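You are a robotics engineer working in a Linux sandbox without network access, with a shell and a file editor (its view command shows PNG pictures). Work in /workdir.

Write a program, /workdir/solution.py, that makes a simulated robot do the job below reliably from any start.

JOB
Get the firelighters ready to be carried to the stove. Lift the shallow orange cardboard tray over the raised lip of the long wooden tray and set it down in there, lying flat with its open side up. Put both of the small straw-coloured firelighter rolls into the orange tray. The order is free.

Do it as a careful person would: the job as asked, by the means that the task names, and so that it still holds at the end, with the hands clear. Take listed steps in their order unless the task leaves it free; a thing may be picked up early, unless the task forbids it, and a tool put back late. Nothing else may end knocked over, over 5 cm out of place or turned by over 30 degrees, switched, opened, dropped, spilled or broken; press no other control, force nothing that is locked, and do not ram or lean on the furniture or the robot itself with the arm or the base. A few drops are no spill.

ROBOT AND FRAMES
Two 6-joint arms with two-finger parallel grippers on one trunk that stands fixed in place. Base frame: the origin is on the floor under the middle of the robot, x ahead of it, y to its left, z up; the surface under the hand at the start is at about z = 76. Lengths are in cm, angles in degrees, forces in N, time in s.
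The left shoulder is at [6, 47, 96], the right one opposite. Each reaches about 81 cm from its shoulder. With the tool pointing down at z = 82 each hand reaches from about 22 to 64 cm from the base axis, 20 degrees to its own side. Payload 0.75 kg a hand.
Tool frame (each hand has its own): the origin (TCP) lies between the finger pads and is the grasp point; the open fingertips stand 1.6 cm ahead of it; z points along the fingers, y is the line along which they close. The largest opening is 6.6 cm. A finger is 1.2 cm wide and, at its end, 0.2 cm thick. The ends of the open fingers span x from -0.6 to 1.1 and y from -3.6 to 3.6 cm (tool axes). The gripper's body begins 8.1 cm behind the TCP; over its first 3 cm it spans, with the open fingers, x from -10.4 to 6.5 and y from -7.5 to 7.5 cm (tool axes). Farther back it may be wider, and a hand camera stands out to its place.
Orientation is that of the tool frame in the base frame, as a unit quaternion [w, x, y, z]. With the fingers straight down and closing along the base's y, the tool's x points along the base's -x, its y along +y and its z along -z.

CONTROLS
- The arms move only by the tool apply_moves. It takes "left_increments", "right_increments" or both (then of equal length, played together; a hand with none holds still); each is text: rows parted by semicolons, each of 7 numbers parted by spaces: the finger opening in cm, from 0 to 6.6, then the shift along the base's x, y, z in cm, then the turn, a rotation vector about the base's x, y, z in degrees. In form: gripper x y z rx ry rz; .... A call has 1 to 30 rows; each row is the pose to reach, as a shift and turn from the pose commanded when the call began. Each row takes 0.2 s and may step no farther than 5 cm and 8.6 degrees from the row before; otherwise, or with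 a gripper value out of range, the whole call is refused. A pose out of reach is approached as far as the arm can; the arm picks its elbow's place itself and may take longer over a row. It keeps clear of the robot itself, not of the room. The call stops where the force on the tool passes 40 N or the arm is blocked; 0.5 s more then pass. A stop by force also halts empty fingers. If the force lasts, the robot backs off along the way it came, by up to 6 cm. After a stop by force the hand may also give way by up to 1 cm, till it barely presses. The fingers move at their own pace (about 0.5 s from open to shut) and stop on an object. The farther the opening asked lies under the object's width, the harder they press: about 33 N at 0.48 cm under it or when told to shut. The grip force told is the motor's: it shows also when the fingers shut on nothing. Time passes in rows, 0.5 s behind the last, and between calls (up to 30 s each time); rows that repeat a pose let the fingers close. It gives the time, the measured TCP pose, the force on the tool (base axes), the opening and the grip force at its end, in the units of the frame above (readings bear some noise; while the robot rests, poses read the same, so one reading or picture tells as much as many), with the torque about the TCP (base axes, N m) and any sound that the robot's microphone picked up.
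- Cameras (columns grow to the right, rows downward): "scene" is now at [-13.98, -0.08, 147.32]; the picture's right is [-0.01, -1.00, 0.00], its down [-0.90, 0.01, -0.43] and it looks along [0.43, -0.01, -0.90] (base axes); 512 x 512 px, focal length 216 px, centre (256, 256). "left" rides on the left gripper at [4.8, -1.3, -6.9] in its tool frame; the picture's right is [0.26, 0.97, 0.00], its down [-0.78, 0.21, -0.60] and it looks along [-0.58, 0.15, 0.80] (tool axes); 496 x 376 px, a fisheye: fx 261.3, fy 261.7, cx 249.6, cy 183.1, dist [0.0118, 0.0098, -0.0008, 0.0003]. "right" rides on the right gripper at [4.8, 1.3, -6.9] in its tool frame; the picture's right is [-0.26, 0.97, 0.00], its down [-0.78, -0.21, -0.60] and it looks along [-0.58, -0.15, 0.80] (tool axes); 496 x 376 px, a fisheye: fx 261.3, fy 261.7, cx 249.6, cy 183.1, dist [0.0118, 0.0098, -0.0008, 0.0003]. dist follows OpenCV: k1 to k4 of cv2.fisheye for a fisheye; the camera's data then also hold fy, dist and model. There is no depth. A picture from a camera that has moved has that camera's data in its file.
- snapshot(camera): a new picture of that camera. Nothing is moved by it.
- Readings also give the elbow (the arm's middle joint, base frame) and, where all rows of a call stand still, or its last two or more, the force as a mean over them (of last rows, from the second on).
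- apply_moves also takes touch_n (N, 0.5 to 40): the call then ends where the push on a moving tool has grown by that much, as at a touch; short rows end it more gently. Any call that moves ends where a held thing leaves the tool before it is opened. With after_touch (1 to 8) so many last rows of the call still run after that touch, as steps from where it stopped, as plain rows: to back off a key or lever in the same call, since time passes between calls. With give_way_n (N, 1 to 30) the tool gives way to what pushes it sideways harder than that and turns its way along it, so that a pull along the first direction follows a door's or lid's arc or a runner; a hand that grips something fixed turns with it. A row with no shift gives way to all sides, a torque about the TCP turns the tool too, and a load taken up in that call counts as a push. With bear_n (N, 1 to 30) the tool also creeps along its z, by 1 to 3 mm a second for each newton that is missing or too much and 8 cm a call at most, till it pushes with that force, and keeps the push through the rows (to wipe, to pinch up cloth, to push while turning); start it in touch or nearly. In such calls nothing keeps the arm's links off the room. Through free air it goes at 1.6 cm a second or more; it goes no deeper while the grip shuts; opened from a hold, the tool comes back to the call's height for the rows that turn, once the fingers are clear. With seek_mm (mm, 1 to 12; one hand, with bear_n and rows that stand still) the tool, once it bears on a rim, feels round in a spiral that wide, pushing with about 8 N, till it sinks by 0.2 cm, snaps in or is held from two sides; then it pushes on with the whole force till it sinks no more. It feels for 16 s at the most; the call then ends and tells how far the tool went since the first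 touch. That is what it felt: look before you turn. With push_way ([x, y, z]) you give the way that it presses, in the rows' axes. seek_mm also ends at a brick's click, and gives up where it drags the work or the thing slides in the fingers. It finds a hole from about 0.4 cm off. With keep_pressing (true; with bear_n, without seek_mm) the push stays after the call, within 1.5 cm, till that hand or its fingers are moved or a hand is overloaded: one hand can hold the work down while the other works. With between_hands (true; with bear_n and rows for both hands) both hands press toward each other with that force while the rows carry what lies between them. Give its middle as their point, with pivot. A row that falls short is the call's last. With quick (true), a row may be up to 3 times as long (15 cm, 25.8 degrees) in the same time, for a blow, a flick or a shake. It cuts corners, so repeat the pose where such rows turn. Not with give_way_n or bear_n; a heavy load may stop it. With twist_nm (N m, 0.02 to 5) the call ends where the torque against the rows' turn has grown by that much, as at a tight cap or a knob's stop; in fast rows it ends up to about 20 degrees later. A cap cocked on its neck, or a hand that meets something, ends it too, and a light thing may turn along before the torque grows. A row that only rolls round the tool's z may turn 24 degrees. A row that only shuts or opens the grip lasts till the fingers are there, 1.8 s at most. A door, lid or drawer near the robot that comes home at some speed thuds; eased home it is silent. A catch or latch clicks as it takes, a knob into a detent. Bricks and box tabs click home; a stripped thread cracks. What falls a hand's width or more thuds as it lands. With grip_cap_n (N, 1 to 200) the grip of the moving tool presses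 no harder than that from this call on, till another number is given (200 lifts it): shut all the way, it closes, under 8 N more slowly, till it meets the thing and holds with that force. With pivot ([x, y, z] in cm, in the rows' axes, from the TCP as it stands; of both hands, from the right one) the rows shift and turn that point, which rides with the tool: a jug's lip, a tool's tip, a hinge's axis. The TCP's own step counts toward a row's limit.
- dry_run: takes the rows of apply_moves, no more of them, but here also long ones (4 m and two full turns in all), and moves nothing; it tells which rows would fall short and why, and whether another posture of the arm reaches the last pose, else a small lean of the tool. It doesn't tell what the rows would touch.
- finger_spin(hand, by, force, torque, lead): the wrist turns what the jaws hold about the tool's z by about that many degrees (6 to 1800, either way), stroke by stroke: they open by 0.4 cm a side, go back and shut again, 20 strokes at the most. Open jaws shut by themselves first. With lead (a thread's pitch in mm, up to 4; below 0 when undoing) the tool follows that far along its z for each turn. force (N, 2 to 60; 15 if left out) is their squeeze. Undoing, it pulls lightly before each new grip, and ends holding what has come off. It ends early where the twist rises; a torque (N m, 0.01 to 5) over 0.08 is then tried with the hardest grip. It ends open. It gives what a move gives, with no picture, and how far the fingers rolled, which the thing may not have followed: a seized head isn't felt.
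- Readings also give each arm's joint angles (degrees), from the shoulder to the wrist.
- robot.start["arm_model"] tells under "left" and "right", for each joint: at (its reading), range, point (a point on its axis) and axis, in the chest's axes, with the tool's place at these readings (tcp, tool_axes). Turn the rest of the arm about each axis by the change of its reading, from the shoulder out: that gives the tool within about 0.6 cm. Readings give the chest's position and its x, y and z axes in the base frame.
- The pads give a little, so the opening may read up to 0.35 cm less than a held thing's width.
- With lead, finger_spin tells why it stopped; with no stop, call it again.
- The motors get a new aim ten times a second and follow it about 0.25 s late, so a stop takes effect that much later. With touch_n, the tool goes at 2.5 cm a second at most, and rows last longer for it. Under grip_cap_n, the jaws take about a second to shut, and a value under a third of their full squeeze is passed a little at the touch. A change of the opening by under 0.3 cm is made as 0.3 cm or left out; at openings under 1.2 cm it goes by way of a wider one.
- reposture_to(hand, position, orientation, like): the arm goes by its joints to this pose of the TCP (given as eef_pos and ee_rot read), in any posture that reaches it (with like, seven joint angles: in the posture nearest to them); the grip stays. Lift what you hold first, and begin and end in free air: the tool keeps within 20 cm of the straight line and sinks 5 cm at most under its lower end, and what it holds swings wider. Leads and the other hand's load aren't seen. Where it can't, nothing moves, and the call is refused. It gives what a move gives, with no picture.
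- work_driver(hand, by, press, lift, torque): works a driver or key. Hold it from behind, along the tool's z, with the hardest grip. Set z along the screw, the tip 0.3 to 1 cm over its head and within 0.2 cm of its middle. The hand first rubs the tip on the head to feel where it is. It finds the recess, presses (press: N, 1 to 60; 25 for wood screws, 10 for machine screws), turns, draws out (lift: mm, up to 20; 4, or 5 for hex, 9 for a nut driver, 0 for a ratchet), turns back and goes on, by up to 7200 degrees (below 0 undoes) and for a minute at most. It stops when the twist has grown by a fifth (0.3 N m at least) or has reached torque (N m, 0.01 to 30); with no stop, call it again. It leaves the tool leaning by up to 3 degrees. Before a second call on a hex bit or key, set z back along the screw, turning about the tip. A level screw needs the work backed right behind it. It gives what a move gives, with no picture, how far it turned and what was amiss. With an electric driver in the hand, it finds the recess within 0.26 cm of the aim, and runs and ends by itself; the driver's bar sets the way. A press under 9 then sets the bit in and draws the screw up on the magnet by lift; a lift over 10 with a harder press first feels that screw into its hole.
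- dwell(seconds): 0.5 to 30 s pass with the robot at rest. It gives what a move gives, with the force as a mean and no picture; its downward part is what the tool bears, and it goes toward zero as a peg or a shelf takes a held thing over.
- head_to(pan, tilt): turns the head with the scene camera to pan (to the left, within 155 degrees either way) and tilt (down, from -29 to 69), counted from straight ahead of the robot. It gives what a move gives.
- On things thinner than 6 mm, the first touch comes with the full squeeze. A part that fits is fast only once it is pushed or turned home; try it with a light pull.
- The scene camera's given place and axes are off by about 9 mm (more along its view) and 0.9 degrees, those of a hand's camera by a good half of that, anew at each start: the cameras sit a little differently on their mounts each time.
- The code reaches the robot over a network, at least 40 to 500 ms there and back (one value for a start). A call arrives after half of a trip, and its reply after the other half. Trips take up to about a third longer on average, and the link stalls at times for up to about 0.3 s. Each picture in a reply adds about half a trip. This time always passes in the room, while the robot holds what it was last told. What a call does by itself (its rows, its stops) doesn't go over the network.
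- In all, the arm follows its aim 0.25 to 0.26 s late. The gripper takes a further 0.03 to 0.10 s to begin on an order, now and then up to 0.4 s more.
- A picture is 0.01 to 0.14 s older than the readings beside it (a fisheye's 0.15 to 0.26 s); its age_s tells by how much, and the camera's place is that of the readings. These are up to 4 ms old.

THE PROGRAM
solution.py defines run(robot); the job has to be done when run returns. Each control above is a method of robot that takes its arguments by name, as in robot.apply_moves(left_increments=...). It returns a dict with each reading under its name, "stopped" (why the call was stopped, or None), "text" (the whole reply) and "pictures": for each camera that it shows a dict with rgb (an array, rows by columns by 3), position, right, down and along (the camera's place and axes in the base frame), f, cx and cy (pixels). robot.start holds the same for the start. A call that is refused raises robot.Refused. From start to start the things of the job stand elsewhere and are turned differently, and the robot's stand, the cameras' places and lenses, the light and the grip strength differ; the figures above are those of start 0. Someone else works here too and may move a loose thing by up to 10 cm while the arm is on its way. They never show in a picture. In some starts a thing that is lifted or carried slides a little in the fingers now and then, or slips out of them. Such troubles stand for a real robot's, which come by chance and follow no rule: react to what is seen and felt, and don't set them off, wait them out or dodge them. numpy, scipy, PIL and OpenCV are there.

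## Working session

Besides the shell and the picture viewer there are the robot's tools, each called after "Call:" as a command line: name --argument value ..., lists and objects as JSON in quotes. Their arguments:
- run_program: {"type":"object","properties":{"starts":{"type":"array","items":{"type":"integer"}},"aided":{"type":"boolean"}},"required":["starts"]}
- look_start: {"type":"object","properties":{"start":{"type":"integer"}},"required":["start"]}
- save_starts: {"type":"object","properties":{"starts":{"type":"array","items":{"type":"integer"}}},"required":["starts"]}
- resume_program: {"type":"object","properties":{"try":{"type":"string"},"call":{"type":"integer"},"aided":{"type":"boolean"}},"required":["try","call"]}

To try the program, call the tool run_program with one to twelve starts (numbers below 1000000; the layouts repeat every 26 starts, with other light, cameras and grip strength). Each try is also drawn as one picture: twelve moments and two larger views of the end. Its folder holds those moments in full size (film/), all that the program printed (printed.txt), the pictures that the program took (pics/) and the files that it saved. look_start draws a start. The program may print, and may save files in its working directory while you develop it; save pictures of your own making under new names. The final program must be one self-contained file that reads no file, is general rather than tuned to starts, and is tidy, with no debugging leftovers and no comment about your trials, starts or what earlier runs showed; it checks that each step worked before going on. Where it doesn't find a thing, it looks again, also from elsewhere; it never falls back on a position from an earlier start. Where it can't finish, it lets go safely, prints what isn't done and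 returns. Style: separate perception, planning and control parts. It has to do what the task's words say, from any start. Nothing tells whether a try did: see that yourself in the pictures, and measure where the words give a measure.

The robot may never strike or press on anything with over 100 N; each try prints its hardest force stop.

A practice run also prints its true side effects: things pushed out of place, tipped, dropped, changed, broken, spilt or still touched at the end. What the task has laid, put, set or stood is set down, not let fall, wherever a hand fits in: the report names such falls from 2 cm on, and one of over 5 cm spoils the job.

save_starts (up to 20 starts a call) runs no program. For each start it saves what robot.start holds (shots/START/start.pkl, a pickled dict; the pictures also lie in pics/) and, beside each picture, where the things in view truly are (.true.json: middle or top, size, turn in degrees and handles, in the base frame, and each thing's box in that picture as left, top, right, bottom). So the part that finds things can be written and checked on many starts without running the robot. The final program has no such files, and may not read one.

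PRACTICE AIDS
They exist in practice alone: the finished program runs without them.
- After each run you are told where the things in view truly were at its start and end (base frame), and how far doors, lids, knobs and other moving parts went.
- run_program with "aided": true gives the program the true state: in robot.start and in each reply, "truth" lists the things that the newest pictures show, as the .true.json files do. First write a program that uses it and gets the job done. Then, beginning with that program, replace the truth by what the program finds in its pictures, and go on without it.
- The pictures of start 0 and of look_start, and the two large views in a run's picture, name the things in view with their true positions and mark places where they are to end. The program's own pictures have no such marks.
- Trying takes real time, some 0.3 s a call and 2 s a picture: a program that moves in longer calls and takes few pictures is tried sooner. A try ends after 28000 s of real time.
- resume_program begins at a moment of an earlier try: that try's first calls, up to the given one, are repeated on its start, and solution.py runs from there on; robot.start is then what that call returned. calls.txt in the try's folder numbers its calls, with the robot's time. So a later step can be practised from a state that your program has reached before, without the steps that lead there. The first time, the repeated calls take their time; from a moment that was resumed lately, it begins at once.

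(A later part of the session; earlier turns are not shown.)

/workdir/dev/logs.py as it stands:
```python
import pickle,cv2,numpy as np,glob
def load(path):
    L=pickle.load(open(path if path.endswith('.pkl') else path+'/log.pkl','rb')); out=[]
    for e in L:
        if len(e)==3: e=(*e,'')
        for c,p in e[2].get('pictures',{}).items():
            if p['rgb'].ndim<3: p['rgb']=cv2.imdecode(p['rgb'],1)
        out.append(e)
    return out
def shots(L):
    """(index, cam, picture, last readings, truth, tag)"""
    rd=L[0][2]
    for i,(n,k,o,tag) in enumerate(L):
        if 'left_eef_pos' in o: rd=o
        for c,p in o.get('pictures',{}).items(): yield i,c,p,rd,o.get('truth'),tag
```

View /workdir/v/a.png

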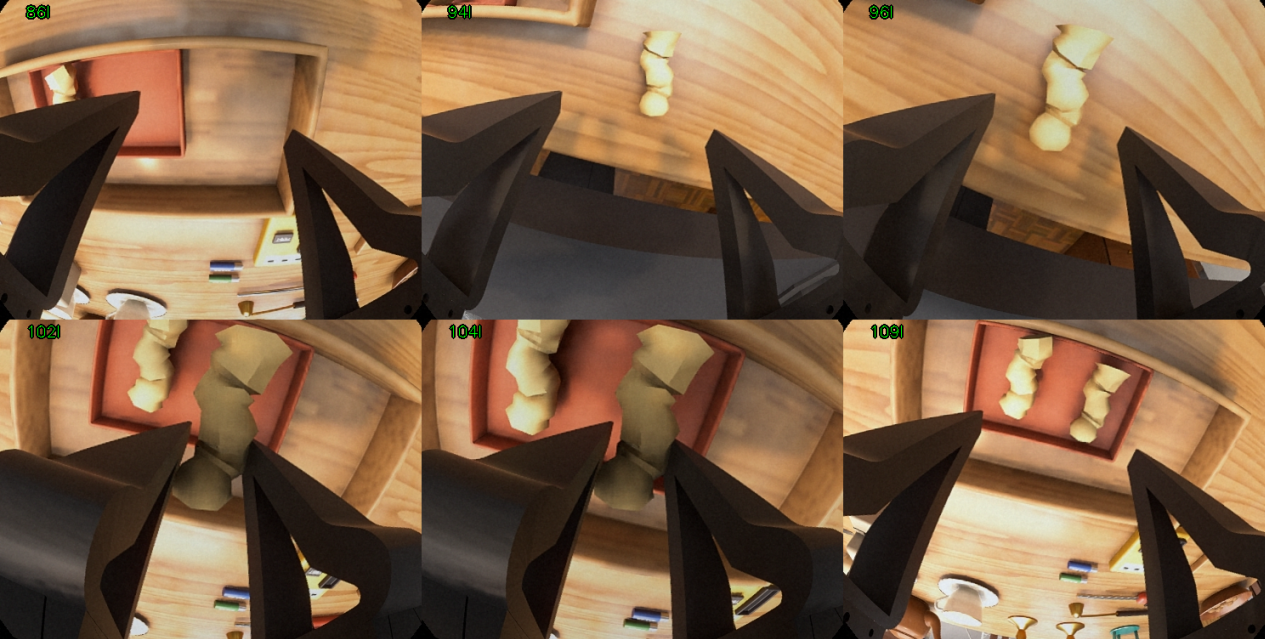

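```bash
cd /workdir && wc -l src/*.py && cat src/2d_rolls.py
```

```text
  200 src/1_geometry.py
  215 src/2a_view.py
   78 src/2b_tray.py
  212 src/2c_carton.py
  170 src/2d_rolls.py
   47 src/2e_ground.py
  132 src/2f_scene.py
  316 src/3_planning.py
  134 src/4_arm.py
  368 src/5_job.py
 1872 total


# ======================================================================================
# Perception: the rolls
# ======================================================================================

ROLL_ENDS = np.array([(-2.6, 0, 0), (2.6, 0, 0)])
ROLL_AXIS = np.linspace((-2, 0, 0), (2, 0, 0), 9)
ROLL_CORE = ((-2.6, 2.6), (-0.75, 0.75))
ROLL_SIDES = [((-2.6, 2.6), (1.7, 2.7)), ((-2.6, 2.6), (-2.7, -1.7)),
              ((3.6, 4.6), (-1.0, 1.0)), ((-4.6, -3.6), (-1.0, 1.0))]


def roll_spots(top, cue, yaws, least):
    """Roll-sized spots where a map is higher than round them, as (contrast, roll)."""
    if not top.seen.any():
        return []
    cue = np.where(top.seen, cue, np.median(cue[top.seen]))
    contrasts = []
    for yaw in yaws:
        sides = np.sort([averaged(cue, top.area.patch(yaw, *side)) for side in ROLL_SIDES], axis=0)
        contrasts.append(averaged(cue, top.area.patch(yaw, *ROLL_CORE)) - sides[2:].mean(0))
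    contrast, turn = np.max(contrasts, axis=0), np.argmax(contrasts, axis=0)
    peaks = (contrast == ndimage.maximum_filter(contrast, int(3.2 / top.area.cell) | 1)) & (contrast > least)
    return [(contrast[i, j], Thing(ROLL, level_poses(*top.points[i, j], yaws[turn[i, j]])))
            for i, j in np.argwhere(peaks)]


def footprint(top, roll, half_length, half_width):
    return np.all(np.abs(roll.local(top.points)[..., :2]) < (half_length, half_width), axis=-1)


def likely_rolls(view, tray, carton):
    """What looks like a roll from afar, as (likeness, roll): yellowish, lumpy and on its own."""
    top = Overhead(view, Area(WORK_MIDDLE + 1.4 * UP, WORK_HALF, 0.4))
    explained = top.covered_by(tray, 1.0) | top.covered_by(carton, 1.0) | grown(top.off_table(), 3)
    busy = top.busy() & ~explained
    rim = tray.distance(top.lifted_to(RIM_Z)) < 0.5
    redness, creases = top.map(view.redness), top.creases()
    found = []
    for contrast, roll in roll_spots(top, top.yellowness, np.arange(0, 180, 15), 0.025):
        core, body = footprint(top, roll, 2.6, 0.9), footprint(top, roll, 3.0, 1.3)
        ring = footprint(top, roll, 6.0, 4.4) & ~footprint(top, roll, 4.2, 2.6)
        colour = (hump(np.percentile(top.yellowness[core], 80), 0.07, 0.12, 0.21, 0.3)
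                  * ramp(redness[core].mean(), 0.52, 0.36)
                  * (0.5 + 0.5 * ramp(np.percentile(redness[core], 10), -0.08, 0.04)))
        lumpy = ramp(np.percentile(creases[core], 15), 0.02, 0.09)
        alone = ((1 - 0.8 * ramp(busy[ring].mean(), 0.08, 0.35)) * (1 - 0.8 * ramp(rim[core].mean(), 0.25, 0.6))
                 * ramp(top.seen[body].mean(), 0.6, 0.95))
        likeness = ramp(contrast, 0.0, 0.08) * colour * lumpy * alone
        found.append((likeness, lying(ROLL, *roll.centre[:2], roll.yaw, tray)))
    return found


def aligned(roll, other):
    return abs(roll.pose[:3, 0] @ other.pose[:3, 0]) > 0.9


def best_first(spots):
    return [roll for _, roll in sorted(spots, key=lambda spot: -spot[0])]


def apart(rolls):
    """Of rolls that overlap, the first."""
    kept = []
    for roll in rolls:
        axis = transform(roll.pose, ROLL_AXIS) * (1, 1, 0)
        if all(other.distance(axis).min() > 0.3 for other in kept):
            kept.append(roll)
    return kept


def roll_on(top, body):
    """The roll that covers a patch, and the patch's length and width."""
    points = top.points[body]
    spread, axes = np.linalg.eigh(np.cov(points[:, :2].T))
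    roll = Thing(ROLL, level_poses(*points.mean(0), np.degrees(np.arctan2(*axes[::-1, 1]))))
    return roll, np.sqrt(12 * np.abs(spread[::-1]))


def halves(top, blob):
    """The two roll-shaped parts into which a straight cut divides a patch; none if there is no such cut."""
    cuts = [(0.5, ())]
    for angle, share in product(np.radians(np.arange(0, 180, 10)), (42, 50, 58)):
        across = top.points @ (np.cos(angle), np.sin(angle), 0)
        side = across < np.percentile(across[blob], share)
        parts = (blob & side, blob & ~side)
        cuts.append((np.mean([norm((roll_on(top, part)[1] - (6.8, 2.2)) / (3, 1)) for part in parts]), parts))
    DBG.setdefault('cut',[]).append(round(float(min(c[0] for c in cuts[1:])),2))
    return min(cuts, key=lambda cut: cut[0])[1]


def straw_patches(top, straw):
    """Guesses at the rolls in a map, as (contrast, patch, roll); two that touch each other are cut apart."""
    for contrast, spot in roll_spots(top, straw, np.arange(0, 180, 10), 0.06):
        core = footprint(top, spot, 2.6, 0.75)
        patch = ndimage.binary_opening((straw > straw[core].mean() - 0.45 * contrast) & top.seen, np.ones((3, 3)))
        yield contrast, patch, spot
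        blob = ndimage.binary_propagation(patch & core, mask=patch)
        if contrast > 0.16 and 23 < blob.sum() * top.area.cell ** 2 < 42:
            for half in halves(top, blob):
                yield contrast, half | patch & ~blob, roll_on(top, half)[0]


def without_highlights(top):
    """The yellowness, with small gaps and larger burnt-out spots filled in from round them."""
    small, large = (ndimage.grey_closing(top.yellowness, footprint=grown(np.pad([[True]], radius), radius))
                    for radius in (3, 6))
    return np.where(top.burnt_out(), large, small)


def rolls_in_sight(view, middle, expected=None):
    """The rolls that a hand camera sees round this point, taken to lie at its height; the clearest first.

    In a glare, a faint one counts too if it lies as the expected roll does.
    """
    top = Overhead(view, Area(middle + 0.3 * UP, (11, 11), 0.2))
    yellowness, redness, creases = without_highlights(top), top.map(view.redness), top.creases()
    found = []
    for contrast, patch, roll in straw_patches(top, yellowness + 0.5 * creases):
        for _ in range(3):
            body = patch & footprint(top, roll, 4.4, 1.9)
            roll, (length, width) = roll_on(top, body) if body.sum() > 50 else (roll, (0, 0))
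        if not length:
            continue
        core = footprint(top, roll, 2.6, 0.7)
        ring = footprint(top, roll, 5.5, 3.4) & ~footprint(top, roll, 4.4, 1.9)
        on_orange = contrast > 0.15 and np.mean(redness[ring] > ORANGE) > 0.45    # which tints the roll too
        colour = 1.0 if on_orange else (ramp(np.median(yellowness[body]), 0.06, 0.11)
                                        * hump(np.median(redness[body]), -0.05, 0.05, 0.40, 0.48))
        size = hump(length, 4.5, 5.8, 8.5, 9.8) * hump(width, 1.3, 1.8, 2.5, 3.2)
        lumpy = ramp(np.percentile(creases[core], 15), 0.12, 0.17 if on_orange else 0.22)
        alone = ramp(contrast, 0.06, 0.12) * ramp(patch[core].mean(), 0.55, 0.9) * ramp(patch[ring].mean(), 0.5, 0.05)
        likeness = colour * size * lumpy * alone
        DBG.setdefault('f',[]).append((roll.centre[:2],np.array([likeness,contrast,length,width,colour,lumpy,alone,np.median(yellowness[body]),np.median(redness[body]),top.burnt_out()[core].mean()])))
        as_expected = expected and norm(roll.centre - expected.centre) < 2.8 and aligned(roll, expected)
        if likeness > (0.1 if as_expected and top.burnt_out()[core].mean() > 0.4 else 0.32):
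            found.append((likeness * contrast, Thing(ROLL, shifted(roll.pose, -0.3 * UP), measured=True)))
    return apart(best_first(found))


def spot_taken(view, roll, others):
    """Whether a roll's spot in the carton is hidden, or covered by something that is none of the other rolls."""
    pixels = view.project(transform(roll.pose, ROLL_AXIS))
    taken = ~view.shows(pixels) | (view.at(view.redness, pixels) < WOOD)
    for other in others:
        taken &= beyond_outline(other, view.eye, view.rays(pixels)) > 0.6
    return taken.mean() > 0.6


def leans_on(roll, other):
    """Whether a roll meets another with its end, and so may lie on top of it."""
    gap = min(b.distance(transform(a.pose, ROLL_ENDS)).min() for a, b in ((roll, other), (other, roll)))
    return gap < 0.7 and not aligned(roll, other)


def slid_roll(view, roll, tool):
    """A held roll, shifted along itself to where the hand camera sees its end; as it was if that is not clear."""
    outward = roll.pose[:3, 0] * np.sign(roll.pose[:3, 0] @ tool[:3, 0])
    slides = np.arange(-3.4, 3.4, 0.1)
    ends = roll.centre + (ROLL.half[0] + slides)[:, None] * outward
    ends += 0.8 * np.sign((ends - view.eye) @ outward)[:, None] * UP    # the outline is the end's top or its bottom
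    strip = ends[:, None] + np.array([[-0.4], [0], [0.4]]) * roll.pose[:3, 1]
    redness = view.at(view.redness, view.project(strip)).mean(1)
    rise = np.convolve(np.clip(redness, 0.28, ORANGE), np.repeat([1, -1], 6) / 6, "valid")
    DBG['rise']=rise.max()
    if rise.max() < 0.1:
        return roll
    first = np.argmax((rise > 0.1) & (rise == ndimage.maximum_filter1d(rise, 11)))
    return Thing(ROLL, shifted(roll.pose, slides[first + 6] * outward))
```

```bash
cd /workdir && cat src/5_job.py
```

```text
# ======================================================================================
# Control: the job
# ======================================================================================

MAX_ROUNDS = 22
HEAD_POSES = ((0, 55), (0, 66), (18, 50), (-18, 50))
CLEAR_Z = 89.0                  # at this height the hand is clear of the things of the job
FIRST_LOOK, LAST_LOOK = 9.0, 3.3    # heights over a grasp or a place from which the hand checks its aim
INSPECT_LOOK, SEARCH_LOOK = 12.5, 17.5    # heights over the carton, and over unknown ground
MISHAPS = (Setback, ValueError, IndexError)    # the last two come from pictures that fit nothing
MAX_OFFSET, MAX_DRIFT = 5.5, 2.8    # between the head camera and the arms; its change from one look to the next


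def parking_pose(hand):
    """Beside the table's middle, out of the head camera's way."""
    return pose((24.0, 38.0 if hand == "left" else -38.0, 103.0)) @ POINTING_DOWN


def miss(tool, target, along, across, skew):
    """How far the tool is beside its target or turned off it, as a share of what is allowed."""
    error = difference(tool, target)
    x, y, _ = (error[:3] * (1, 1, 0)) @ tool[:3, :3]
    return max(abs(x) / along, abs(y) / across, abs(error[5]) / skew)


class Job:
    def __init__(self, robot):
        self.link = Link(robot)
        self.arms = {hand: Arm(self.link, hand) for hand in HANDS}
        self.cameras = Cameras(self.link)
        self.scene = Scene()
        self.failed_grasps = []
        self.registered = False     # whether the link's offset has been measured
        self.head_pose = None
        self.searches = 0

    @property
    def planner(self):
        reaches = {hand: arm.reach for hand, arm in self.arms.items()}
        deck_leeway = 0.7 * self.searches    # if stuck, try closer to the deck: the robot keeps clear of it by itself
        return Planner(reaches, self.link.offset, self.scene, self.failed_grasps, deck_leeway)

    def run(self):
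        """Tells what is left undone."""
        for _ in range(MAX_ROUNDS):
            try:
                self.withdraw()
                if not self.survey():
                    return ["the wooden tray and the orange tray were not both found"]
                if self.scene.disturbed and self.scene.carton_at_tray:
                    self.inspect()
                elif not self.scene.left_to_do:
                    return []
                elif transfer := self.planner.next_transfer():
                    self.move(transfer)
                elif not self.search():
                    break
            except MISHAPS as mishap:
                print(f"Looking again: {mishap}")
        return self.scene.left_to_do or ["the result could not be checked"]

    def withdraw(self, but=None):
        """Open the hands and take them out of the way."""
        for arm in self.arms.values():
            if arm is not but and norm(arm.reading[:3, 3] - parking_pose(arm.hand)[:3, 3]) > 4.0:
                arm.rise(CLEAR_Z)
                arm.opening = WIDE_OPEN
                arm.follow([parking_pose(arm.hand)], TRAVEL_STEP)

    # ---- looking ----

    def survey(self):
        """Look over the table, from other head poses if something is missing."""
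        for head_pose in HEAD_POSES:
            if head_pose != self.head_pose:
                self.link.call("head_to", pan=head_pose[0], tilt=head_pose[1])
                self.head_pose = head_pose
            found = self.scene.survey(self.cameras.head_view())
            note('survey', self)
            if found and len(self.scene.packed + self.scene.loose) >= ROLL_COUNT - self.scene.disturbed:
                return True
        return found

    def register(self, expected, seen, drift=MAX_DRIFT):
        """Take the step from where a thing was expected to where the hand finds it into the offset.

        Tells whether that step was small enough; if not, the thing has been moved.
        """
        step = (seen.centre - expected.centre) * (1, 1, 0)
        if norm(self.link.offset + step) > MAX_OFFSET or self.registered and norm(step) > drift:
            self.registered = False
            return False
        self.link.offset = self.link.offset + step
        self.registered = True
        seen.pose = shifted(seen.pose, -step)
        return True

    def sight_carton(self, view, held_roll=None):
        """Measure the carton with a hand camera. Tells whether it is where it was expected."""
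        scene = self.scene
        seen = (carton_under_roll(view, scene.carton, scene.tray, held_roll) if held_roll
                else carton_in_sight(view, scene.carton, scene.tray))
        note('carton', self, seen)
        if seen is None:
            scene.carton.measured = False
            return False
        flat = lying(CARTON, *seen.centre[:2], seen.yaw, scene.tray)
        if seen.tilt < LEVEL and seen.centre[2] < flat.centre[2] + 2.0:
            seen = flat
        in_place = (seen is not flat and scene.carton_flat) or self.register(scene.carton, seen)
        scene.move_carton(replace(seen, measured=True))
        return in_place

    def sight_roll(self, view, roll):
        """Measure a roll with a hand camera. Tells whether it is where it was expected."""
        rolls = [seen for seen in rolls_in_sight(view, roll.centre, roll)
                 if all(norm(seen.centre - packed.centre) > 1.5 for packed in self.scene.packed)]
        seen = min(rolls, key=lambda seen: norm(seen.centre - roll.centre), default=None)
        note('roll', self, seen, roll)
        if seen is not None:
            seen = seen.facing_like(roll)
            turned = roll.measured and abs(wrapped(seen.yaw - roll.yaw)) > 30
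            if not turned and self.register(roll, seen):
                roll.pose, roll.measured = seen.pose, True
                return True
        self.scene.doubted.append(roll.centre)
        roll.measured = False
        return False

    def look_at(self, thing, height):
        """Bring a hand camera over a thing; gives its view, or None if no hand gets there."""
        choice = self.planner.viewpoint(thing, height, {hand: arm.pose for hand, arm in self.arms.items()})
        if choice is None:
            return None
        arm, tool = self.arms[choice[0]], choice[1]
        self.withdraw(but=arm)
        arm.rise(tool[2, 3] - 1.0)
        arm.opening = WIDE_OPEN
        arm.go(tool)
        return self.cameras.hand_view(arm)

    def inspect(self):
        """See from close by how the carton lies and which rolls are in it."""
        scene = self.scene
        view = self.look_at(scene.carton, INSPECT_LOOK)
        offset = self.link.offset
        if view is None or not self.sight_carton(view):
            raise Setback("the orange tray is not where it was expected")
        view.eye = view.eye + offset - self.link.offset
        if scene.carton.tilt < LEVEL:
            scene.sort_rolls(view)
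        scene.disturbed = False
        note('inspect', self)

    def search(self):
        """Look with the hand cameras where the head camera cannot see. Tells whether that was worth trying."""
        scene = self.scene
        self.searches += 1
        if self.searches > 3:
            return False
        scene.loose = []
        spots = [roll.centre for roll in scene.maybe]
        spots += [scene.tray.centre + side * scene.tray.pose[:3, 0] for side in (-8, 8)]
        spots += [np.array([x, y]) for x, y in product((26, 42), (16, 0, -16))]
        self.inspect()
        for x, y, *_ in spots:
            if len(scene.packed + scene.loose) >= ROLL_COUNT:
                break
            spot = lying(ROLL, x, y, 90, scene.tray)
            if view := self.look_at(spot, SEARCH_LOOK):
                seen = [replace(lying(ROLL, *roll.centre[:2], roll.yaw, scene.tray), measured=True)
                        for roll in rolls_in_sight(view, spot.centre) if not scene.carton.surrounds(roll.centre, 1.0)]
                scene.set_loose(scene.loose + seen)
        return True

    # ---- handling ----

    def move(self, transfer):
        """Pick a thing up and set it down at its place, or else back where it was."""
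        arm, thing = self.arms[transfer.hand], transfer.thing
        note('plan', self, transfer)
        try:
            self.come_over(arm, transfer)
        except Setback:
            self.failed_grasps.append(thing.pose @ transfer.grasp)
            raise
        origin = thing.pose
        try:
            self.grasp(arm, transfer)
            self.bring(arm, transfer)
        except MISHAPS:
            self.put_back(arm, replace(transfer, place=origin))
            raise
        finally:
            arm.grip(max(arm.opening, HANDLING[thing.shape].release))
            self.scene.disturbed, thing.measured = True, False
        if thing is self.scene.carton:
            self.scene.move_carton(Thing(CARTON, transfer.place))
        else:
            self.scene.loose.remove(thing)
            self.scene.packed += [Thing(ROLL, transfer.place)] if transfer.container else []
        if transfer.container:
            self.inspect()

    def put_back(self, arm, transfer):
        """Set down what the hand may still hold, so that it does not fall when the fingers open."""
        for _ in range(3):
            with suppress(*MISHAPS):
                if self.holds(arm, transfer.thing):
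                    self.carry(arm, transfer)
                    self.lower(arm, transfer)
                return

    def come_over(self, arm, transfer):
        """Bring the fingers just over the grasp, correcting by sight."""
        thing = transfer.thing

        def over(height):
            return shifted(thing.pose @ transfer.grasp, height * UP)

        def sight():
            view = self.cameras.hand_view(arm)
            if not (self.sight_carton(view) if thing.shape is CARTON else self.sight_roll(view, thing)):
                raise Setback(f"the {thing.shape.name} is not where it was expected")

        arm.opening = WIDE_OPEN
        toward_camera = pose((1.5, 0, 0))
        arm.come_down(over(FIRST_LOOK) @ toward_camera, TRAVEL_STEP)
        sight()
        if not self.planner.holds_good(transfer):
            raise Setback(f"the {thing.shape.name} needs another grasp")
        arm.opening = transfer.opening
        for _ in range(4):
            arm.come_down(over(LAST_LOOK))
            sight()
            note('aim', self, difference(arm.pose, over(LAST_LOOK)))
            off = miss(arm.pose, over(LAST_LOOK), 0.9, 0.13 * transfer.opening, HANDLING[thing.shape].skew)
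            if off < 1.0:
                return
        if off > 2.0:
            raise Setback(f"the hand does not get over the {thing.shape.name}")

    def holds(self, arm, thing):
        least, most = HANDLING[thing.shape].held
        return arm.opening == 0 and least < arm.gap < most

    def grasp(self, arm, transfer):
        thing, handling = transfer.thing, HANDLING[transfer.thing.shape]
        target = thing.pose @ transfer.grasp
        short = arm.settle(target)
        note('settled', self, short)
        if short < handling.shortfall:
            banked = abs(target[2, 1]) > 0.2
            if banked and short < 0.35 and arm.lift_force < BEARING_N:    # one fingertip stands high: ground the other
                arm.follow([shifted(arm.command, -0.6 * UP)], FINE_STEP)
            arm.grip(0, grip_cap_n=handling.squeeze)
            if arm.gap > handling.held[1]:    # the fingertips drag on the ground
                arm.rise(arm.height + 0.4)
                arm.grip(0)
        if not self.holds(arm, thing):
            self.failed_grasps.append(target)
            raise Setback(f"the fingers did not get the {thing.shape.name}")
        transfer.grasp = np.linalg.inv(thing.pose) @ shifted(target, (arm.height - target[2, 3]) * UP)

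    def load(self, arm, transfer, view=None):
        """Where the held thing is now. Puts the transfer's grasp right if it has slid in the fingers."""
        shape, tool = transfer.thing.shape, arm.pose
        if not self.holds(arm, transfer.thing):
            raise Setback(f"the {shape.name} has slipped out of the fingers")
        load = Thing(shape, tool @ np.linalg.inv(transfer.grasp))
        if view is None:
            return load
        if shape is ROLL:
            load = slid_roll(view, load, tool)
            transfer.grasp = np.linalg.inv(load.pose) @ tool
        elif seen := held_carton(view, load, tool):
            load = seen
            pinch = transform(tool, FINGERTIP[None] - 0.6 * UP)[0]
            transfer.grasp = np.linalg.inv(load.levelled(pinch)) @ tool
        note('load', self, load, transfer)
        return load

    def carry(self, arm, transfer):
        """Lift the load over everything in its way and take it over its place."""
        load = self.load(arm, transfer)
        for _ in range(3):
            height = self.planner.carrying_height(transfer, arm.pose, np.linalg.inv(arm.pose) @ load.pose)
            if arm.height > height - 0.4:
                break
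            arm.rise(height)
            load = self.load(arm, transfer, self.cameras.hand_view(arm) if load.shape is CARTON else None)
        target = transfer.place @ transfer.grasp
        arm.go(shifted(target, (max(arm.command[2, 3] + arm.trail[2], height) - target[2, 3]) * UP), CARRY_STEP)

    def sight_place(self, arm, transfer):
        """Measure the load against its container. Gives the load, or None if the container has been moved."""
        scene, container = self.scene, transfer.container
        view = self.cameras.hand_view(arm)
        load = self.load(arm, transfer, view)
        within = np.linalg.inv(container.pose) @ transfer.place if container else None
        if container is scene.carton:
            if not self.sight_carton(view, load):
                scene.follow_tray(self.cameras.head_view())
                return None
        else:
            head_view = self.cameras.head_view()
            if scene.follow_tray(head_view):
                return None
            seen = carried_carton(head_view, load) if container else None
            note('carried', self, seen, load)
            if seen:
                self.register(seen, load, drift=np.inf)
        if container:
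            transfer.place = container.pose @ within
        return load

    def line_up(self, arm, transfer):
        """Bring the load just over its place, correcting by sight. Tells whether that place is still there."""
        handling = HANDLING[transfer.thing.shape]
        for look in range(5):
            load = self.sight_place(arm, transfer)
            if load is None:
                return False
            target = transfer.place @ transfer.grasp
            note('over', self, difference(arm.pose, target))
            off = miss(arm.pose, target, handling.leeway, handling.leeway, handling.skew)
            if (look > 0 and off < 1.0) or look == 4:
                return off < 1.8
            height = target[2, 3] + LAST_LOOK
            if transfer.container is self.scene.tray:
                height = arm.height + RIM_Z + 1.0 - load.corners[:, 2].min()
            arm.come_down(shifted(target, (height - target[2, 3]) * UP))

    def lower(self, arm, transfer):
        """Lower the load onto its place. Tells how much higher than that it has come to rest."""
        short = arm.settle(shifted(transfer.place @ transfer.grasp, -0.2 * UP))
        note('lowered', self, short)
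        return short

    def bring(self, arm, transfer):
        """Carry the load to its place till it rests there; the fingers stay shut."""
        for attempt in range(5):
            self.carry(arm, transfer)
            if not self.line_up(arm, transfer):
                transfer.place = self.planner.other_place(transfer)
                if transfer.place is None:
                    break
            elif self.lower(arm, transfer) < 1.0 + 0.2 * attempt:
                if transfer.thing.shape is ROLL or not self.holds(arm, transfer.thing):
                    return
                if self.load(arm, transfer, self.cameras.hand_view(arm)).tilt < 1.5 * LEVEL:
                    return
        raise Setback(f"the {transfer.thing.shape.name} does not come to rest at its place")


def run(robot):
    job = Job(robot)
    undone = job.run()
    try:
        job.withdraw()
    except Setback as setback:
        undone.append(f"the hands are not clear: {setback}")
    if undone:
        print("Not done: " + "; ".join(undone))
    else:
        print("Done: the orange tray lies in the wooden tray with both rolls in it.")
```

```bash
cd /workdir && cat src/2f_scene.py && cat dev/t_slid.py && cat dev/t_over.py
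```

```text
# ======================================================================================
# Perception: what is where
# ======================================================================================

ROLL_COUNT = 2


class Scene:
    """The things of the job, as the head camera places them, with what the hand cameras have added."""

    def __init__(self):
        self.tray = self.carton = self.ground = None
        self.packed = []            # rolls that lie in the carton
        self.loose = []             # where the other rolls most likely are
        self.maybe = []             # spots that look only a little like a roll
        self.doubted = []           # spots where a close look showed no roll
        self.disturbed = False      # something was handled since the last close look at the carton

    @property
    def things(self):
        return [self.tray, self.carton, *self.packed, *self.loose]

    @property
    def carton_at_tray(self):
        outline = transform(self.carton.pose, underside(CARTON))
        return self.tray.surrounds(outline, TRAY.wall + 1.0).any()

    @property
    def carton_flat(self):
        """Whether the carton lies flat, rather than leaning or perched on the wooden tray's rim."""
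        return self.carton.tilt < LEVEL and self.carton.centre[2] < self.tray.centre[2] + 1.0

    @property
    def carton_seated(self):
        """Whether the carton lies flat on the floor of the wooden tray."""
        return self.carton_flat and self.tray.surrounds(self.carton.corners, 1.3).all()

    @property
    def left_to_do(self):
        missing = ROLL_COUNT - len(self.packed)
        return ([] if self.carton_seated else ["the orange tray does not lie flat in the wooden tray"]) + (
            [f"{missing} of the rolls not in the orange tray"] if missing else [])

    def move_carton(self, carton):
        """Take a new pose for the carton; what is in it goes along."""
        if self.carton is None:
            self.carton = carton
            return
        carton = carton.facing_like(self.carton)
        for roll in self.packed:
            roll.pose = carton.pose @ np.linalg.inv(self.carton.pose) @ roll.pose
        self.carton.pose, self.carton.measured = carton.pose, carton.measured

    def follow_tray(self, view):
        """Find the tray again; a carton in it goes along. Tells whether it has been moved."""
        tray = find_tray(view, self.tray)
        if tray is None:
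            return False
        tray = tray.facing_like(self.tray)
        if self.carton_seated and not self.carton.measured:
            self.move_carton(Thing(CARTON, tray.pose @ np.linalg.inv(self.tray.pose) @ self.carton.pose))
        moved = norm(tray.corners - self.tray.corners).max() > 1.8
        self.tray.pose = tray.pose
        return moved

    def survey(self, view):
        """Take in a picture of the whole table. Tells whether it shows the tray and the carton."""
        self.tray = (self.tray and find_tray(view, self.tray)) or find_tray(view)
        if self.tray is None:
            return False
        if self.carton is None or not self.carton.measured or self.carton_flat:
            carton = find_carton(view, self.tray)
            if carton is None:
                return False
            self.move_carton(carton)

        spots = [(likeness - 0.18 * sum(norm(roll.centre - spot) < 2.5 for spot in self.doubted), roll)
                 for likeness, roll in likely_rolls(view, self.tray, self.carton)
                 if not self.carton.surrounds(roll.centre, 1.0)]
        DBG['spots']=sorted([(round(l,3),r.centre[:2].round()) for l,r in spots],key=lambda s:-s[0])[:4]
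        known = [roll for roll in self.loose if roll.measured]
        self.set_loose(known + best_first(spot for spot in spots if spot[0] > 0.55))
        self.maybe = apart(best_first(spot for spot in spots if spot[0] > 0.2))[:4]
        self.ground = Ground(view, self.things)
        return True

    def set_loose(self, rolls):
        self.loose = apart(rolls)[:ROLL_COUNT - len(self.packed)]

    def sort_rolls(self, view):
        """Take in which rolls a hand camera sees lying properly in the carton, and which have to be taken again."""
        seen = rolls_in_sight(view, self.carton.centre + (CARTON.floor_z + ROLL.half[2]) * UP)
        if self.packed:    # the roll that was laid first is the lower one
            seen.sort(key=lambda roll: norm(roll.centre - self.packed[0].centre))
        inside = []
        for roll in seen:
            within_walls = self.carton.surrounds(transform(roll.pose, ROLL_ENDS), 0.2).all()
            if within_walls and not any(leans_on(roll, other) for other in inside):
                inside.append(roll)
        self.packed = apart(inside + [roll for roll in self.packed if spot_taken(view, roll, seen)])[:ROLL_COUNT]
        astray = [roll for roll in seen if roll not in inside and self.tray.surrounds(roll.centre, 0.5)]
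        self.set_loose(astray + self.loose)


class Cameras:
    """Takes pictures and places them in the scene's frame."""

    def __init__(self, link):
        self.link = link
        self.head_error, self.mount_errors = None, {}
        self.tints = {camera: measure_tint(picture) for camera, picture in link.readings["pictures"].items()}
        self.open_fingers = {hand: [link.readings["pictures"][hand]] for hand in HANDS}

    def picture(self, camera):
        return tinted(self.link.picture(camera), self.tints[camera])

    def head_view(self):
        picture = self.picture("scene")
        if self.head_error is None:
            self.head_error = measure_head_error(picture)
        return View(picture, (0, 0, self.head_error or 0))

    def hand_view(self, arm):
        picture = self.picture(arm.hand)
        picture = dict(picture, position=picture["position"] - self.link.offset)
        if self.mount_errors.get(arm.hand) is None and arm.gap > WIDE_OPEN - 0.2:
            self.open_fingers[arm.hand].append(picture)
            self.mount_errors[arm.hand] = measure_mount_error(self.open_fingers[arm.hand], arm.pose)
        mount_error = self.mount_errors.get(arm.hand)
        return hand_view(picture, np.zeros(3) if mount_error is None else mount_error, arm.pose, arm.gap)
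import sys,glob,pickle; sys.path.insert(0,'/workdir/dev'); sys.path.insert(0,'/workdir')
from logs import *; from geo import tool; import solution as S
np.set_printoptions(precision=1,suppress=True,linewidth=200)
E=[]
for r in sorted(sum([glob.glob('/workdir/runs/'+p+'*') for p in sys.argv[1:]],[])):
    try: L=load(r); N=pickle.load(open(r+'/notes.pkl','rb'))
    except Exception: continue
    sh={}; op={h:[] for h in S.HANDS}; me={}
    for i,c,p,rd,T,tag in shots(L):
        if c=='scene': continue
        P,R=tool(rd,c); t=np.eye(4); t[:3,:3]=R; t[:3,3]=P
        if me.get(c) is None and rd[c+'_finger_gap']>6.4:
            op[c].append(p)
            if i: me[c]=S.measure_mount_error(op[c],t)
        sh[i]=(c,p,t,rd[c+'_finger_gap'],T,me.get(c))
    for a,b in zip(N,N[1:]):
        if a[1]=='load' and b[1]=='carton' and a[0]==b[0] and b[2]['seen'] and sh[a[0]][4]:
            c,p,t,gap,T,m=sh[a[0]]; P=t[:3,3]
            ro=min([t for t in T if t['name']=='firelighter'],key=lambda t:np.linalg.norm(t['centre']-P)); ca=[t for t in T if t['name']=='firelighter carton']
            if not ca: continue
            off=np.array([*a[2]['offset'],0]); v=S.hand_view(p,np.zeros(3) if m is None else m,t,gap)
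            load_=S.Thing(S.ROLL,S.level_poses(*(a[2]['load'][0]+off),a[2]['load'][1]))
            new=S.slid_roll(v,load_,t)
            true=np.array(ro['centre'])-ca[0]['centre']; bel=np.array(a[2]['load'][0])-b[2]['seen'][0]
            x=t[:3,0]*[1,1,0]; x/=np.linalg.norm(x); e=(true-bel)@x; e2=e-(new.centre-load_.centre)@x
            E.append([e,e2,P[2]>84.5])
            if max(abs(e),abs(e2))>.65: print(r[14:],a[0],c[0],np.array(E[-1]),'rise',a[2]['rise'],round(S.DBG['rise'],2),'grasp',a[2]['grasp'],'toolx_z %.2f'%t[2,0],'tilt',ro['tilt'])
E=np.array(E)
for k in (0,1): F=E[E[:,2]==k]; print(len(F),F.mean(0).round(2).tolist(),F.std(0).round(2).tolist())
"""detectors on pictures brightened to a given table level"""
from lib import *
from logs import load,shots
from data import start
from multiprocessing import Pool
import pickle,os
def level(p):
    v=View(p); top=Overhead(v,Area(WORK_MIDDLE,(14,25),0.5)); return np.median(top.map(v.rgb[...,2])[top.seen])
def gather(r):
    try: L=load(r)
    except Exception: return []
    if len(L)<30 or L[0][2]['time_s']>1: return []
    lv={c:level(p) for c,p in L[0][2]['pictures'].items()}; tint={c:measure_tint(p) for c,p in L[0][2]['pictures'].items()}; out=[]; mo={}
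    for i,c,p,rd,T,tag in shots(L):
        e=dict(T=T,rd=rd,cam=c,pic=p)
        if i==0 or not T or not truth(e,CARTON): continue
        ca=truth(e,CARTON)[0]; tr=(truth(e,TRAY) or [Thing(TRAY,pose((200,0,78.5)))])[0]; rolls=truth(e,ROLL); kind=None
        if c=='scene':
            if 'survey' in tag and truth(e,TRAY): kind='survey_in' if ca.centre[2]>77.4 else 'survey'
            elif 'sight_place' in tag and ca.centre[2]>80: kind='carried'
            tool=gap=None
        else:
            tool,gap=toolpose(rd,c),rd[c+'_finger_gap']; held=rd[c+'_grip_force']>3
            if c not in mo and gap>6.4: mo[c]=measure_mount_error([L[0][2]['pictures'][c],p],tool)
            near=min([norm((tool[:3,3]-x.centre)[:2]) for x in rolls]+[99])
            if held and gap<1.2: kind='held'
            elif held and norm((tool[:3,3]-ca.centre)[:2])<7: kind='under'
            elif held: pass
            elif 'inspect' in tag: kind='inspect'
            elif 'come_over' in tag and near<4.5 and gap>4: kind='roll'
            elif 'come_over' in tag and norm((tool[:3,3]-ca.centre)[:2])<11: kind='over'
        if kind and ca.true_tilt<8 or kind=='held':
            out.append(dict(id=f"{r[14:].replace('_start','-')}:{i}",kind=kind,pic=dict(p,rgb=cv2.imencode('.png',p['rgb'])[1]),level=lv[c],tint=tint[c],tool=tool,gap=gap,mount=mo.get(c),carton=ca.pose,tilt=ca.true_tilt,tray=tr.pose,rolls=[x.pose for x in rolls]))
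    return out
def bright(e,target):
    rgb=cv2.imdecode(e['pic']['rgb'],1).astype(np.float32)*max(target/e['level'],1)
    p=tinted(dict(e['pic'],rgb=np.round(rgb.clip(0,255))),e['tint'])
    return View(p) if e['tool'] is None else hand_view(p,np.zeros(3) if e['mount'] is None else e['mount'],e['tool'],e['gap'])
def test(e,target):
    v=bright(e,target); ca,tr=Thing(CARTON,e['carton']),Thing(TRAY,e['tray']); rolls=[Thing(ROLL,x) for x in e['rolls']]; k=e['kind']; tp=e['tool']
    if k.startswith('survey'):
        return find_carton(v,tr)
    if k=='carried': return carried_carton(v,ca)
    if k in('inspect','over'): return carton_in_sight(v,ca,tr)
    if k=='held':
        G=HANDLING[CARTON].grasps.poses; j=np.argmin([norm(difference(ca.pose@x,tp)*[1,1,1,.1,.1,.1]) for x in G[::1]]); return held_carton(v,Thing(CARTON,tp@np.linalg.inv(G[j])),tp)
    r=min(rolls,key=lambda r:norm(r.centre-tp[:3,3]),default=None)
    if r is None: return None
    if k=='under':
        ax=tp[:3,0]*(1,1,0); ax/=norm(ax); c=transform(tp,np.array([[.25,0,.8]]))[0]; c+=ax*((r.centre-c)@ax)
        return carton_under_roll(v,ca,tr,Thing(ROLL,level_poses(*c,np.degrees(np.arctan2(ax[1],ax[0])))))
    if k=='roll': return min([x for x in rolls_in_sight(v,r.centre,r) if norm(x.centre-r.centre)<4],key=lambda x:norm(x.centre-r.centre),default=None)
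def job(a):
    e,targets=a; R=[test(e,t) for t in targets]; return [None if x is None else x.pose for x in R]
def cases(): return pickle.load(open('/tmp/over.pkl','rb'))
if __name__=='__main__':
    cv2.setNumThreads(1)
    if not os.path.exists('/tmp/over.pkl'):
        for s,c in((84,'scene'),(39,'scene'),(1005,'scene'),(1005,'right'),(2004,'right'),(1018,'left'),(0,'scene'),(0,'left')): print(s,c,level(start(s)[0]['pictures'][c]))
        with Pool(2) as p: pickle.dump(sum(p.map(gather,[r for r in sorted(glob.glob('/workdir/runs/0*')) if r[14:17]>='009']),[]),open('/tmp/over.pkl','wb'))
        sys.exit()
    C=cases(); targets=[0,*map(int,sys.argv[1].split(','))]; n=int(sys.argv[2])
    for kind in sys.argv[3:]:
        S=[e for e in C if e['kind']==kind]; S=S[::max(1,len(S)//n)]; t0=time.time()
        with Pool(2) as p: R=p.map(job,[(e,targets) for e in S])
        print(kind,len(S),'base none',sum(r[0] is None for r in R),'%.0f s'%(time.time()-t0))
        for j,t in enumerate(targets[1:],1):
            P=[(e['id'],r[0],r[j]) for e,r in zip(S,R) if r[0] is not None]; sh=ROLL if kind=='roll' else CARTON
            d=[(i,norm((a-b)[:2,3]),abs(dyaw(Thing(sh,a),Thing(sh,b))),abs(Thing(sh,a).tilt-Thing(sh,b).tilt)) for i,a,b in P if b is not None]
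            bad=[x[0] for x in d if x[1]>1 or x[2]>8 or x[3]>9]
            print('  ',t,'none',len(P)-len(d),[i for i,a,b in P if b is None][:5],'bad',len(bad),bad[:5],'p90',np.percentile([x[1:] for x in d],90,axis=0))
```

```bash
cd /workdir && ls runs | sed 's/_start.*//' | sort | uniq -c | tr '\n' ' '; time python dev/t_slid.py 037 036 035 034 033 032 031 030 029 028 2>&1 | tail -50
```

```text
      1 003       1 004       4 005       8 006       1 007       4 008       7 009       6 010       8 011       8 012       1 013       1 014      12 015      12 016       8 018      12 019      12 020       4 022       1 023       1 024       1 025       1 026      12 027       1 028       1 029       1 030       1 031      10 037 037_start1005 60 l [0.7 0.7 1. ] rise 0.21 0.21 grasp [-0.1, -0.0, 0.6] toolx_z -0.01 tilt 4
037_start2041 62 l [0.8 0.8 1. ] rise 0.21 0.21 grasp [-0.0, 0.3, 0.8] toolx_z -0.02 tilt 8
037_start2052 82 l [0.6 0.8 1. ] rise 0.13 0.13 grasp [-0.6, 0.0, 0.8] toolx_z -0.10 tilt 4
037_start2060 101 l [1.1 1.1 0. ] rise 0.11 0.08 grasp [-0.2, -0.5, 0.5] toolx_z 0.11 tilt 20
037_start2060 103 l [1.1 1.2 0. ] rise 0.09 0.1 grasp [-0.2, -0.5, 0.5] toolx_z 0.12 tilt 19
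037_start84 69 l [1.8 1.6 0. ] rise 0.19 0.2 grasp [0.2, -0.4, 0.5] toolx_z 0.22 tilt 17
037_start84 71 l [-0.   1.3  0. ] rise 0.17 0.18 grasp [-1.5, -0.4, 0.5] toolx_z 0.23 tilt 19
037_start84 73 l [1.5 1.4 0. ] rise 0.21 0.2 grasp [0.2, -0.4, 0.5] toolx_z 0.23 tilt 19
037_start84 75 l [1.5 1.6 0. ] rise 0.15 0.17 grasp [0.2, -0.4, 0.5] toolx_z 0.23 tilt 19
037_start85 39 l [-1.  -0.9  1. ] rise 0.19 0.19 grasp [2.0, -0.2, 1.0] toolx_z 0.19 tilt 2
037_start85 41 l [-0.7 -0.8  0. ] rise 0.29 0.29 grasp [1.8, -0.2, 1.0] toolx_z 0.20 tilt 3
037_start85 60 l [1. 1. 1.] rise 0.03 0.03 grasp [-1.4, -0.5, 1.5] toolx_z 0.08 tilt 24
037_start85 62 l [0.9 0.9 0. ] rise 0.04 0.04 grasp [-1.4, -0.5, 1.5] toolx_z 0.10 tilt 23
32 [0.3, 0.32, 0.0] [0.55, 0.57, 0.0]
25 [0.1, 0.12, 1.0] [0.41, 0.41, 0.0]
real	0m2.995s
user	0m2.938s
sys	0m0.161s
```

```bash
cd /workdir && cat src/2a_view.py | sed -n 1,140p; cat dev/logs.py
```

```text
# ======================================================================================
# Perception: pictures
# ======================================================================================

def smoothed(image, sigma):
    return cv2.GaussianBlur(image, (0, 0), sigma)


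def grown(mask, radius):
    disc = cv2.getStructuringElement(cv2.MORPH_ELLIPSE, (2 * radius + 1, 2 * radius + 1))
    return cv2.dilate(mask.astype(np.uint8), disc) > 0


def ramp(values, low, high):
    return np.clip((values - low) / (high - low), 0, 1)


def hump(values, rise_from, rise_to, fall_from, fall_to):
    return ramp(values, rise_from, rise_to) * ramp(values, fall_to, fall_from)


WOOD = 0.475    # the table's redness
ORANGE = 0.6    # redness above which a pixel belongs to the carton rather than to wood


class View:
    """A picture, its camera and the colour maps that tell the things apart."""

    def __init__(self, picture, mount_error=(0, 0, 0)):
        left, _, right = np.linalg.svd(np.array([picture["right"], picture["down"], picture["along"]], float))
        self.axes = left @ right
        self.eye = picture["position"] + np.asarray(mount_error) @ self.axes
        self.focal = np.array([picture["f"], picture.get("fy", picture["f"])])
        self.centre = np.array([picture["cx"], picture["cy"]])
        self.fisheye = picture["dist"] if picture.get("model") == "fisheye" else None
        self.rgb = picture["rgb"].astype(np.float32)

        red, green, blue = np.moveaxis(smoothed(self.rgb, 0.5 if self.fisheye is None else 1.0), -1, 0)
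        self.brightness = np.log(red + green + blue + 30)
        self.shading = np.log(green + blue + 30)
        self.warmth = (red - blue) / (red + 30)
        self.washed_out = ramp(red, 245, 255) * ramp(green, 140, 180)
        self.redness = (red - green) / (np.abs(red - blue) + 8) + 0.05 * self.washed_out
        self.yellowness = (1.55 * green - 0.6 * red - blue) * (0.5 / (green + 30) + 0.5 / 255)
        self.hidden = (self.warmth < 0.17) & (red < 150)    # the robot's dark grey, and deep shade

    def reddened(self, by):
        """This view with more redness where the red is clipped: in a glare, the carton looks like wood in shade."""
        view = copy(self)
        view.redness = self.redness + by * self.washed_out
        return view

    def lens_gain(self, angle):
        return np.polyval([*self.fisheye[::-1], 1.0], angle ** 2)

    def project(self, points):
        seen = (points - self.eye) @ self.axes.T
        if self.fisheye is None:
            scale = 1 / np.maximum(seen[..., 2], 1e-3)
        else:
            aside = norm(seen[..., :2]) + 1e-9
            angle = np.arctan2(aside, seen[..., 2])
            scale = angle * self.lens_gain(angle) / aside
        return self.centre + self.focal * seen[..., :2] * scale[..., None]

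    def rays(self, pixels):
        flat = (pixels - self.centre) / self.focal
        radius = norm(flat) + 1e-9
        angle = np.arctan(radius)
        if self.fisheye is not None:
            for _ in range(6):
                angle = radius / self.lens_gain(angle)
        return np.concatenate([flat * (np.sin(angle) / radius)[..., None], np.cos(angle)[..., None]], -1) @ self.axes

    def at(self, image, pixels, outside=0.0):
        """The values of a map at these pixels."""
        where = np.moveaxis(pixels, -1, 0)[::-1]
        return ndimage.map_coordinates(image.astype(np.float32), where, order=1, cval=outside)

    def shows(self, pixels):
        return self.at(self.hidden, pixels, outside=1.0) < 0.3

    def silhouette(self, points):
        """The mask of a convex body, given by points on it."""
        mask = np.zeros(self.hidden.shape, np.uint8)
        cv2.fillConvexPoly(mask, cv2.convexHull(np.round(self.project(points)).astype(np.int32)), 1)
        return mask > 0


def hand_view(picture, mount_error, tool, opening):
    """A hand camera's picture with the fingers marked as hiding it."""
    view = View(picture, mount_error)
    for side, back in product((-1, 1), range(8)):
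        piece = np.concatenate([finger_section(opening, side, back), finger_section(opening, side, back + 1)])
        view.hidden |= view.silhouette(transform(tool, piece))
    return view


def measure_mount_error(pictures, tool):
    """How far a hand camera sits off its given place (camera axes), from where it sees the open fingertips.

    The pictures show the fingers over different ground; the last was taken at this tool pose.
    """
    views = [View(picture) for picture in pictures]
    view = views[-1]
    dark = np.all([(each.warmth < 0.42) & (each.rgb[..., 0] < 125) for each in views], axis=0)
    dark = ndimage.binary_opening(dark, np.ones((3, 3)))
    tips = transform(tool, np.array([[0.7, -3.4, FINGERTIP[2]], [0.7, 3.4, FINGERTIP[2]]]))
    expected, seen = view.project(tips), []
    for pixel in expected:
        corner = np.maximum(np.round(pixel).astype(int) - 60, 0)
        blobs, count = ndimage.label(dark[corner[1]:corner[1] + 120, corner[0]:corner[0] + 120])
        if not count:
            return None
        finger = np.argwhere(blobs == np.bincount(blobs.ravel())[1:].argmax() + 1)[:, ::-1] + corner
        seen.append(finger[np.argmax(finger @ [0.45 * np.sign(expected[:, 0].mean() - pixel[0]), -1])])
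    fit = least_squares(lambda error: (view.project(tips - error @ view.axes) - seen).ravel(), np.zeros(3))
    return fit.x if np.abs(fit.fun).max() < 3.5 and norm(fit.x) < 3.0 else None


@dataclass
class Area:
    """A level grid, for looking at pictures from above."""
    middle: np.ndarray
    half: tuple
    cell: float

    @property
    def points(self):
        x, y = (np.arange(-half, half + self.cell / 2, self.cell) for half in self.half)
        return self.middle + np.stack(np.meshgrid(x, y, 0.0, indexing="ij"), -1)[:, :, 0]

    def patch(self, yaw, along, across):
        """A kernel that averages over a turned rectangle, given by its extents."""
        reach = int(np.hypot(np.abs(along).max(), np.abs(across).max()) / self.cell) + 1
        x, y = np.mgrid[-reach:reach + 1, -reach:reach + 1] * self.cell
        cos, sin = np.cos(np.radians(yaw)), np.sin(np.radians(yaw))
        kernel = np.ones(x.shape, np.float32)
import pickle,cv2,numpy as np,glob
def load(path):
    L=pickle.load(open(path if path.endswith('.pkl') else path+'/log.pkl','rb')); out=[]
    for e in L:
        if len(e)==3: e=(*e,'')
        for c,p in e[2].get('pictures',{}).items():
            if p['rgb'].ndim<3: p['rgb']=cv2.imdecode(p['rgb'],1)
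        out.append(e)
    return out
def shots(L):
    """(index, cam, picture, last readings, truth, tag)"""
    rd=L[0][2]
    for i,(n,k,o,tag) in enumerate(L):
        if 'left_eef_pos' in o: rd=o
        for c,p in o.get('pictures',{}).items(): yield i,c,p,rd,o.get('truth'),tag
```

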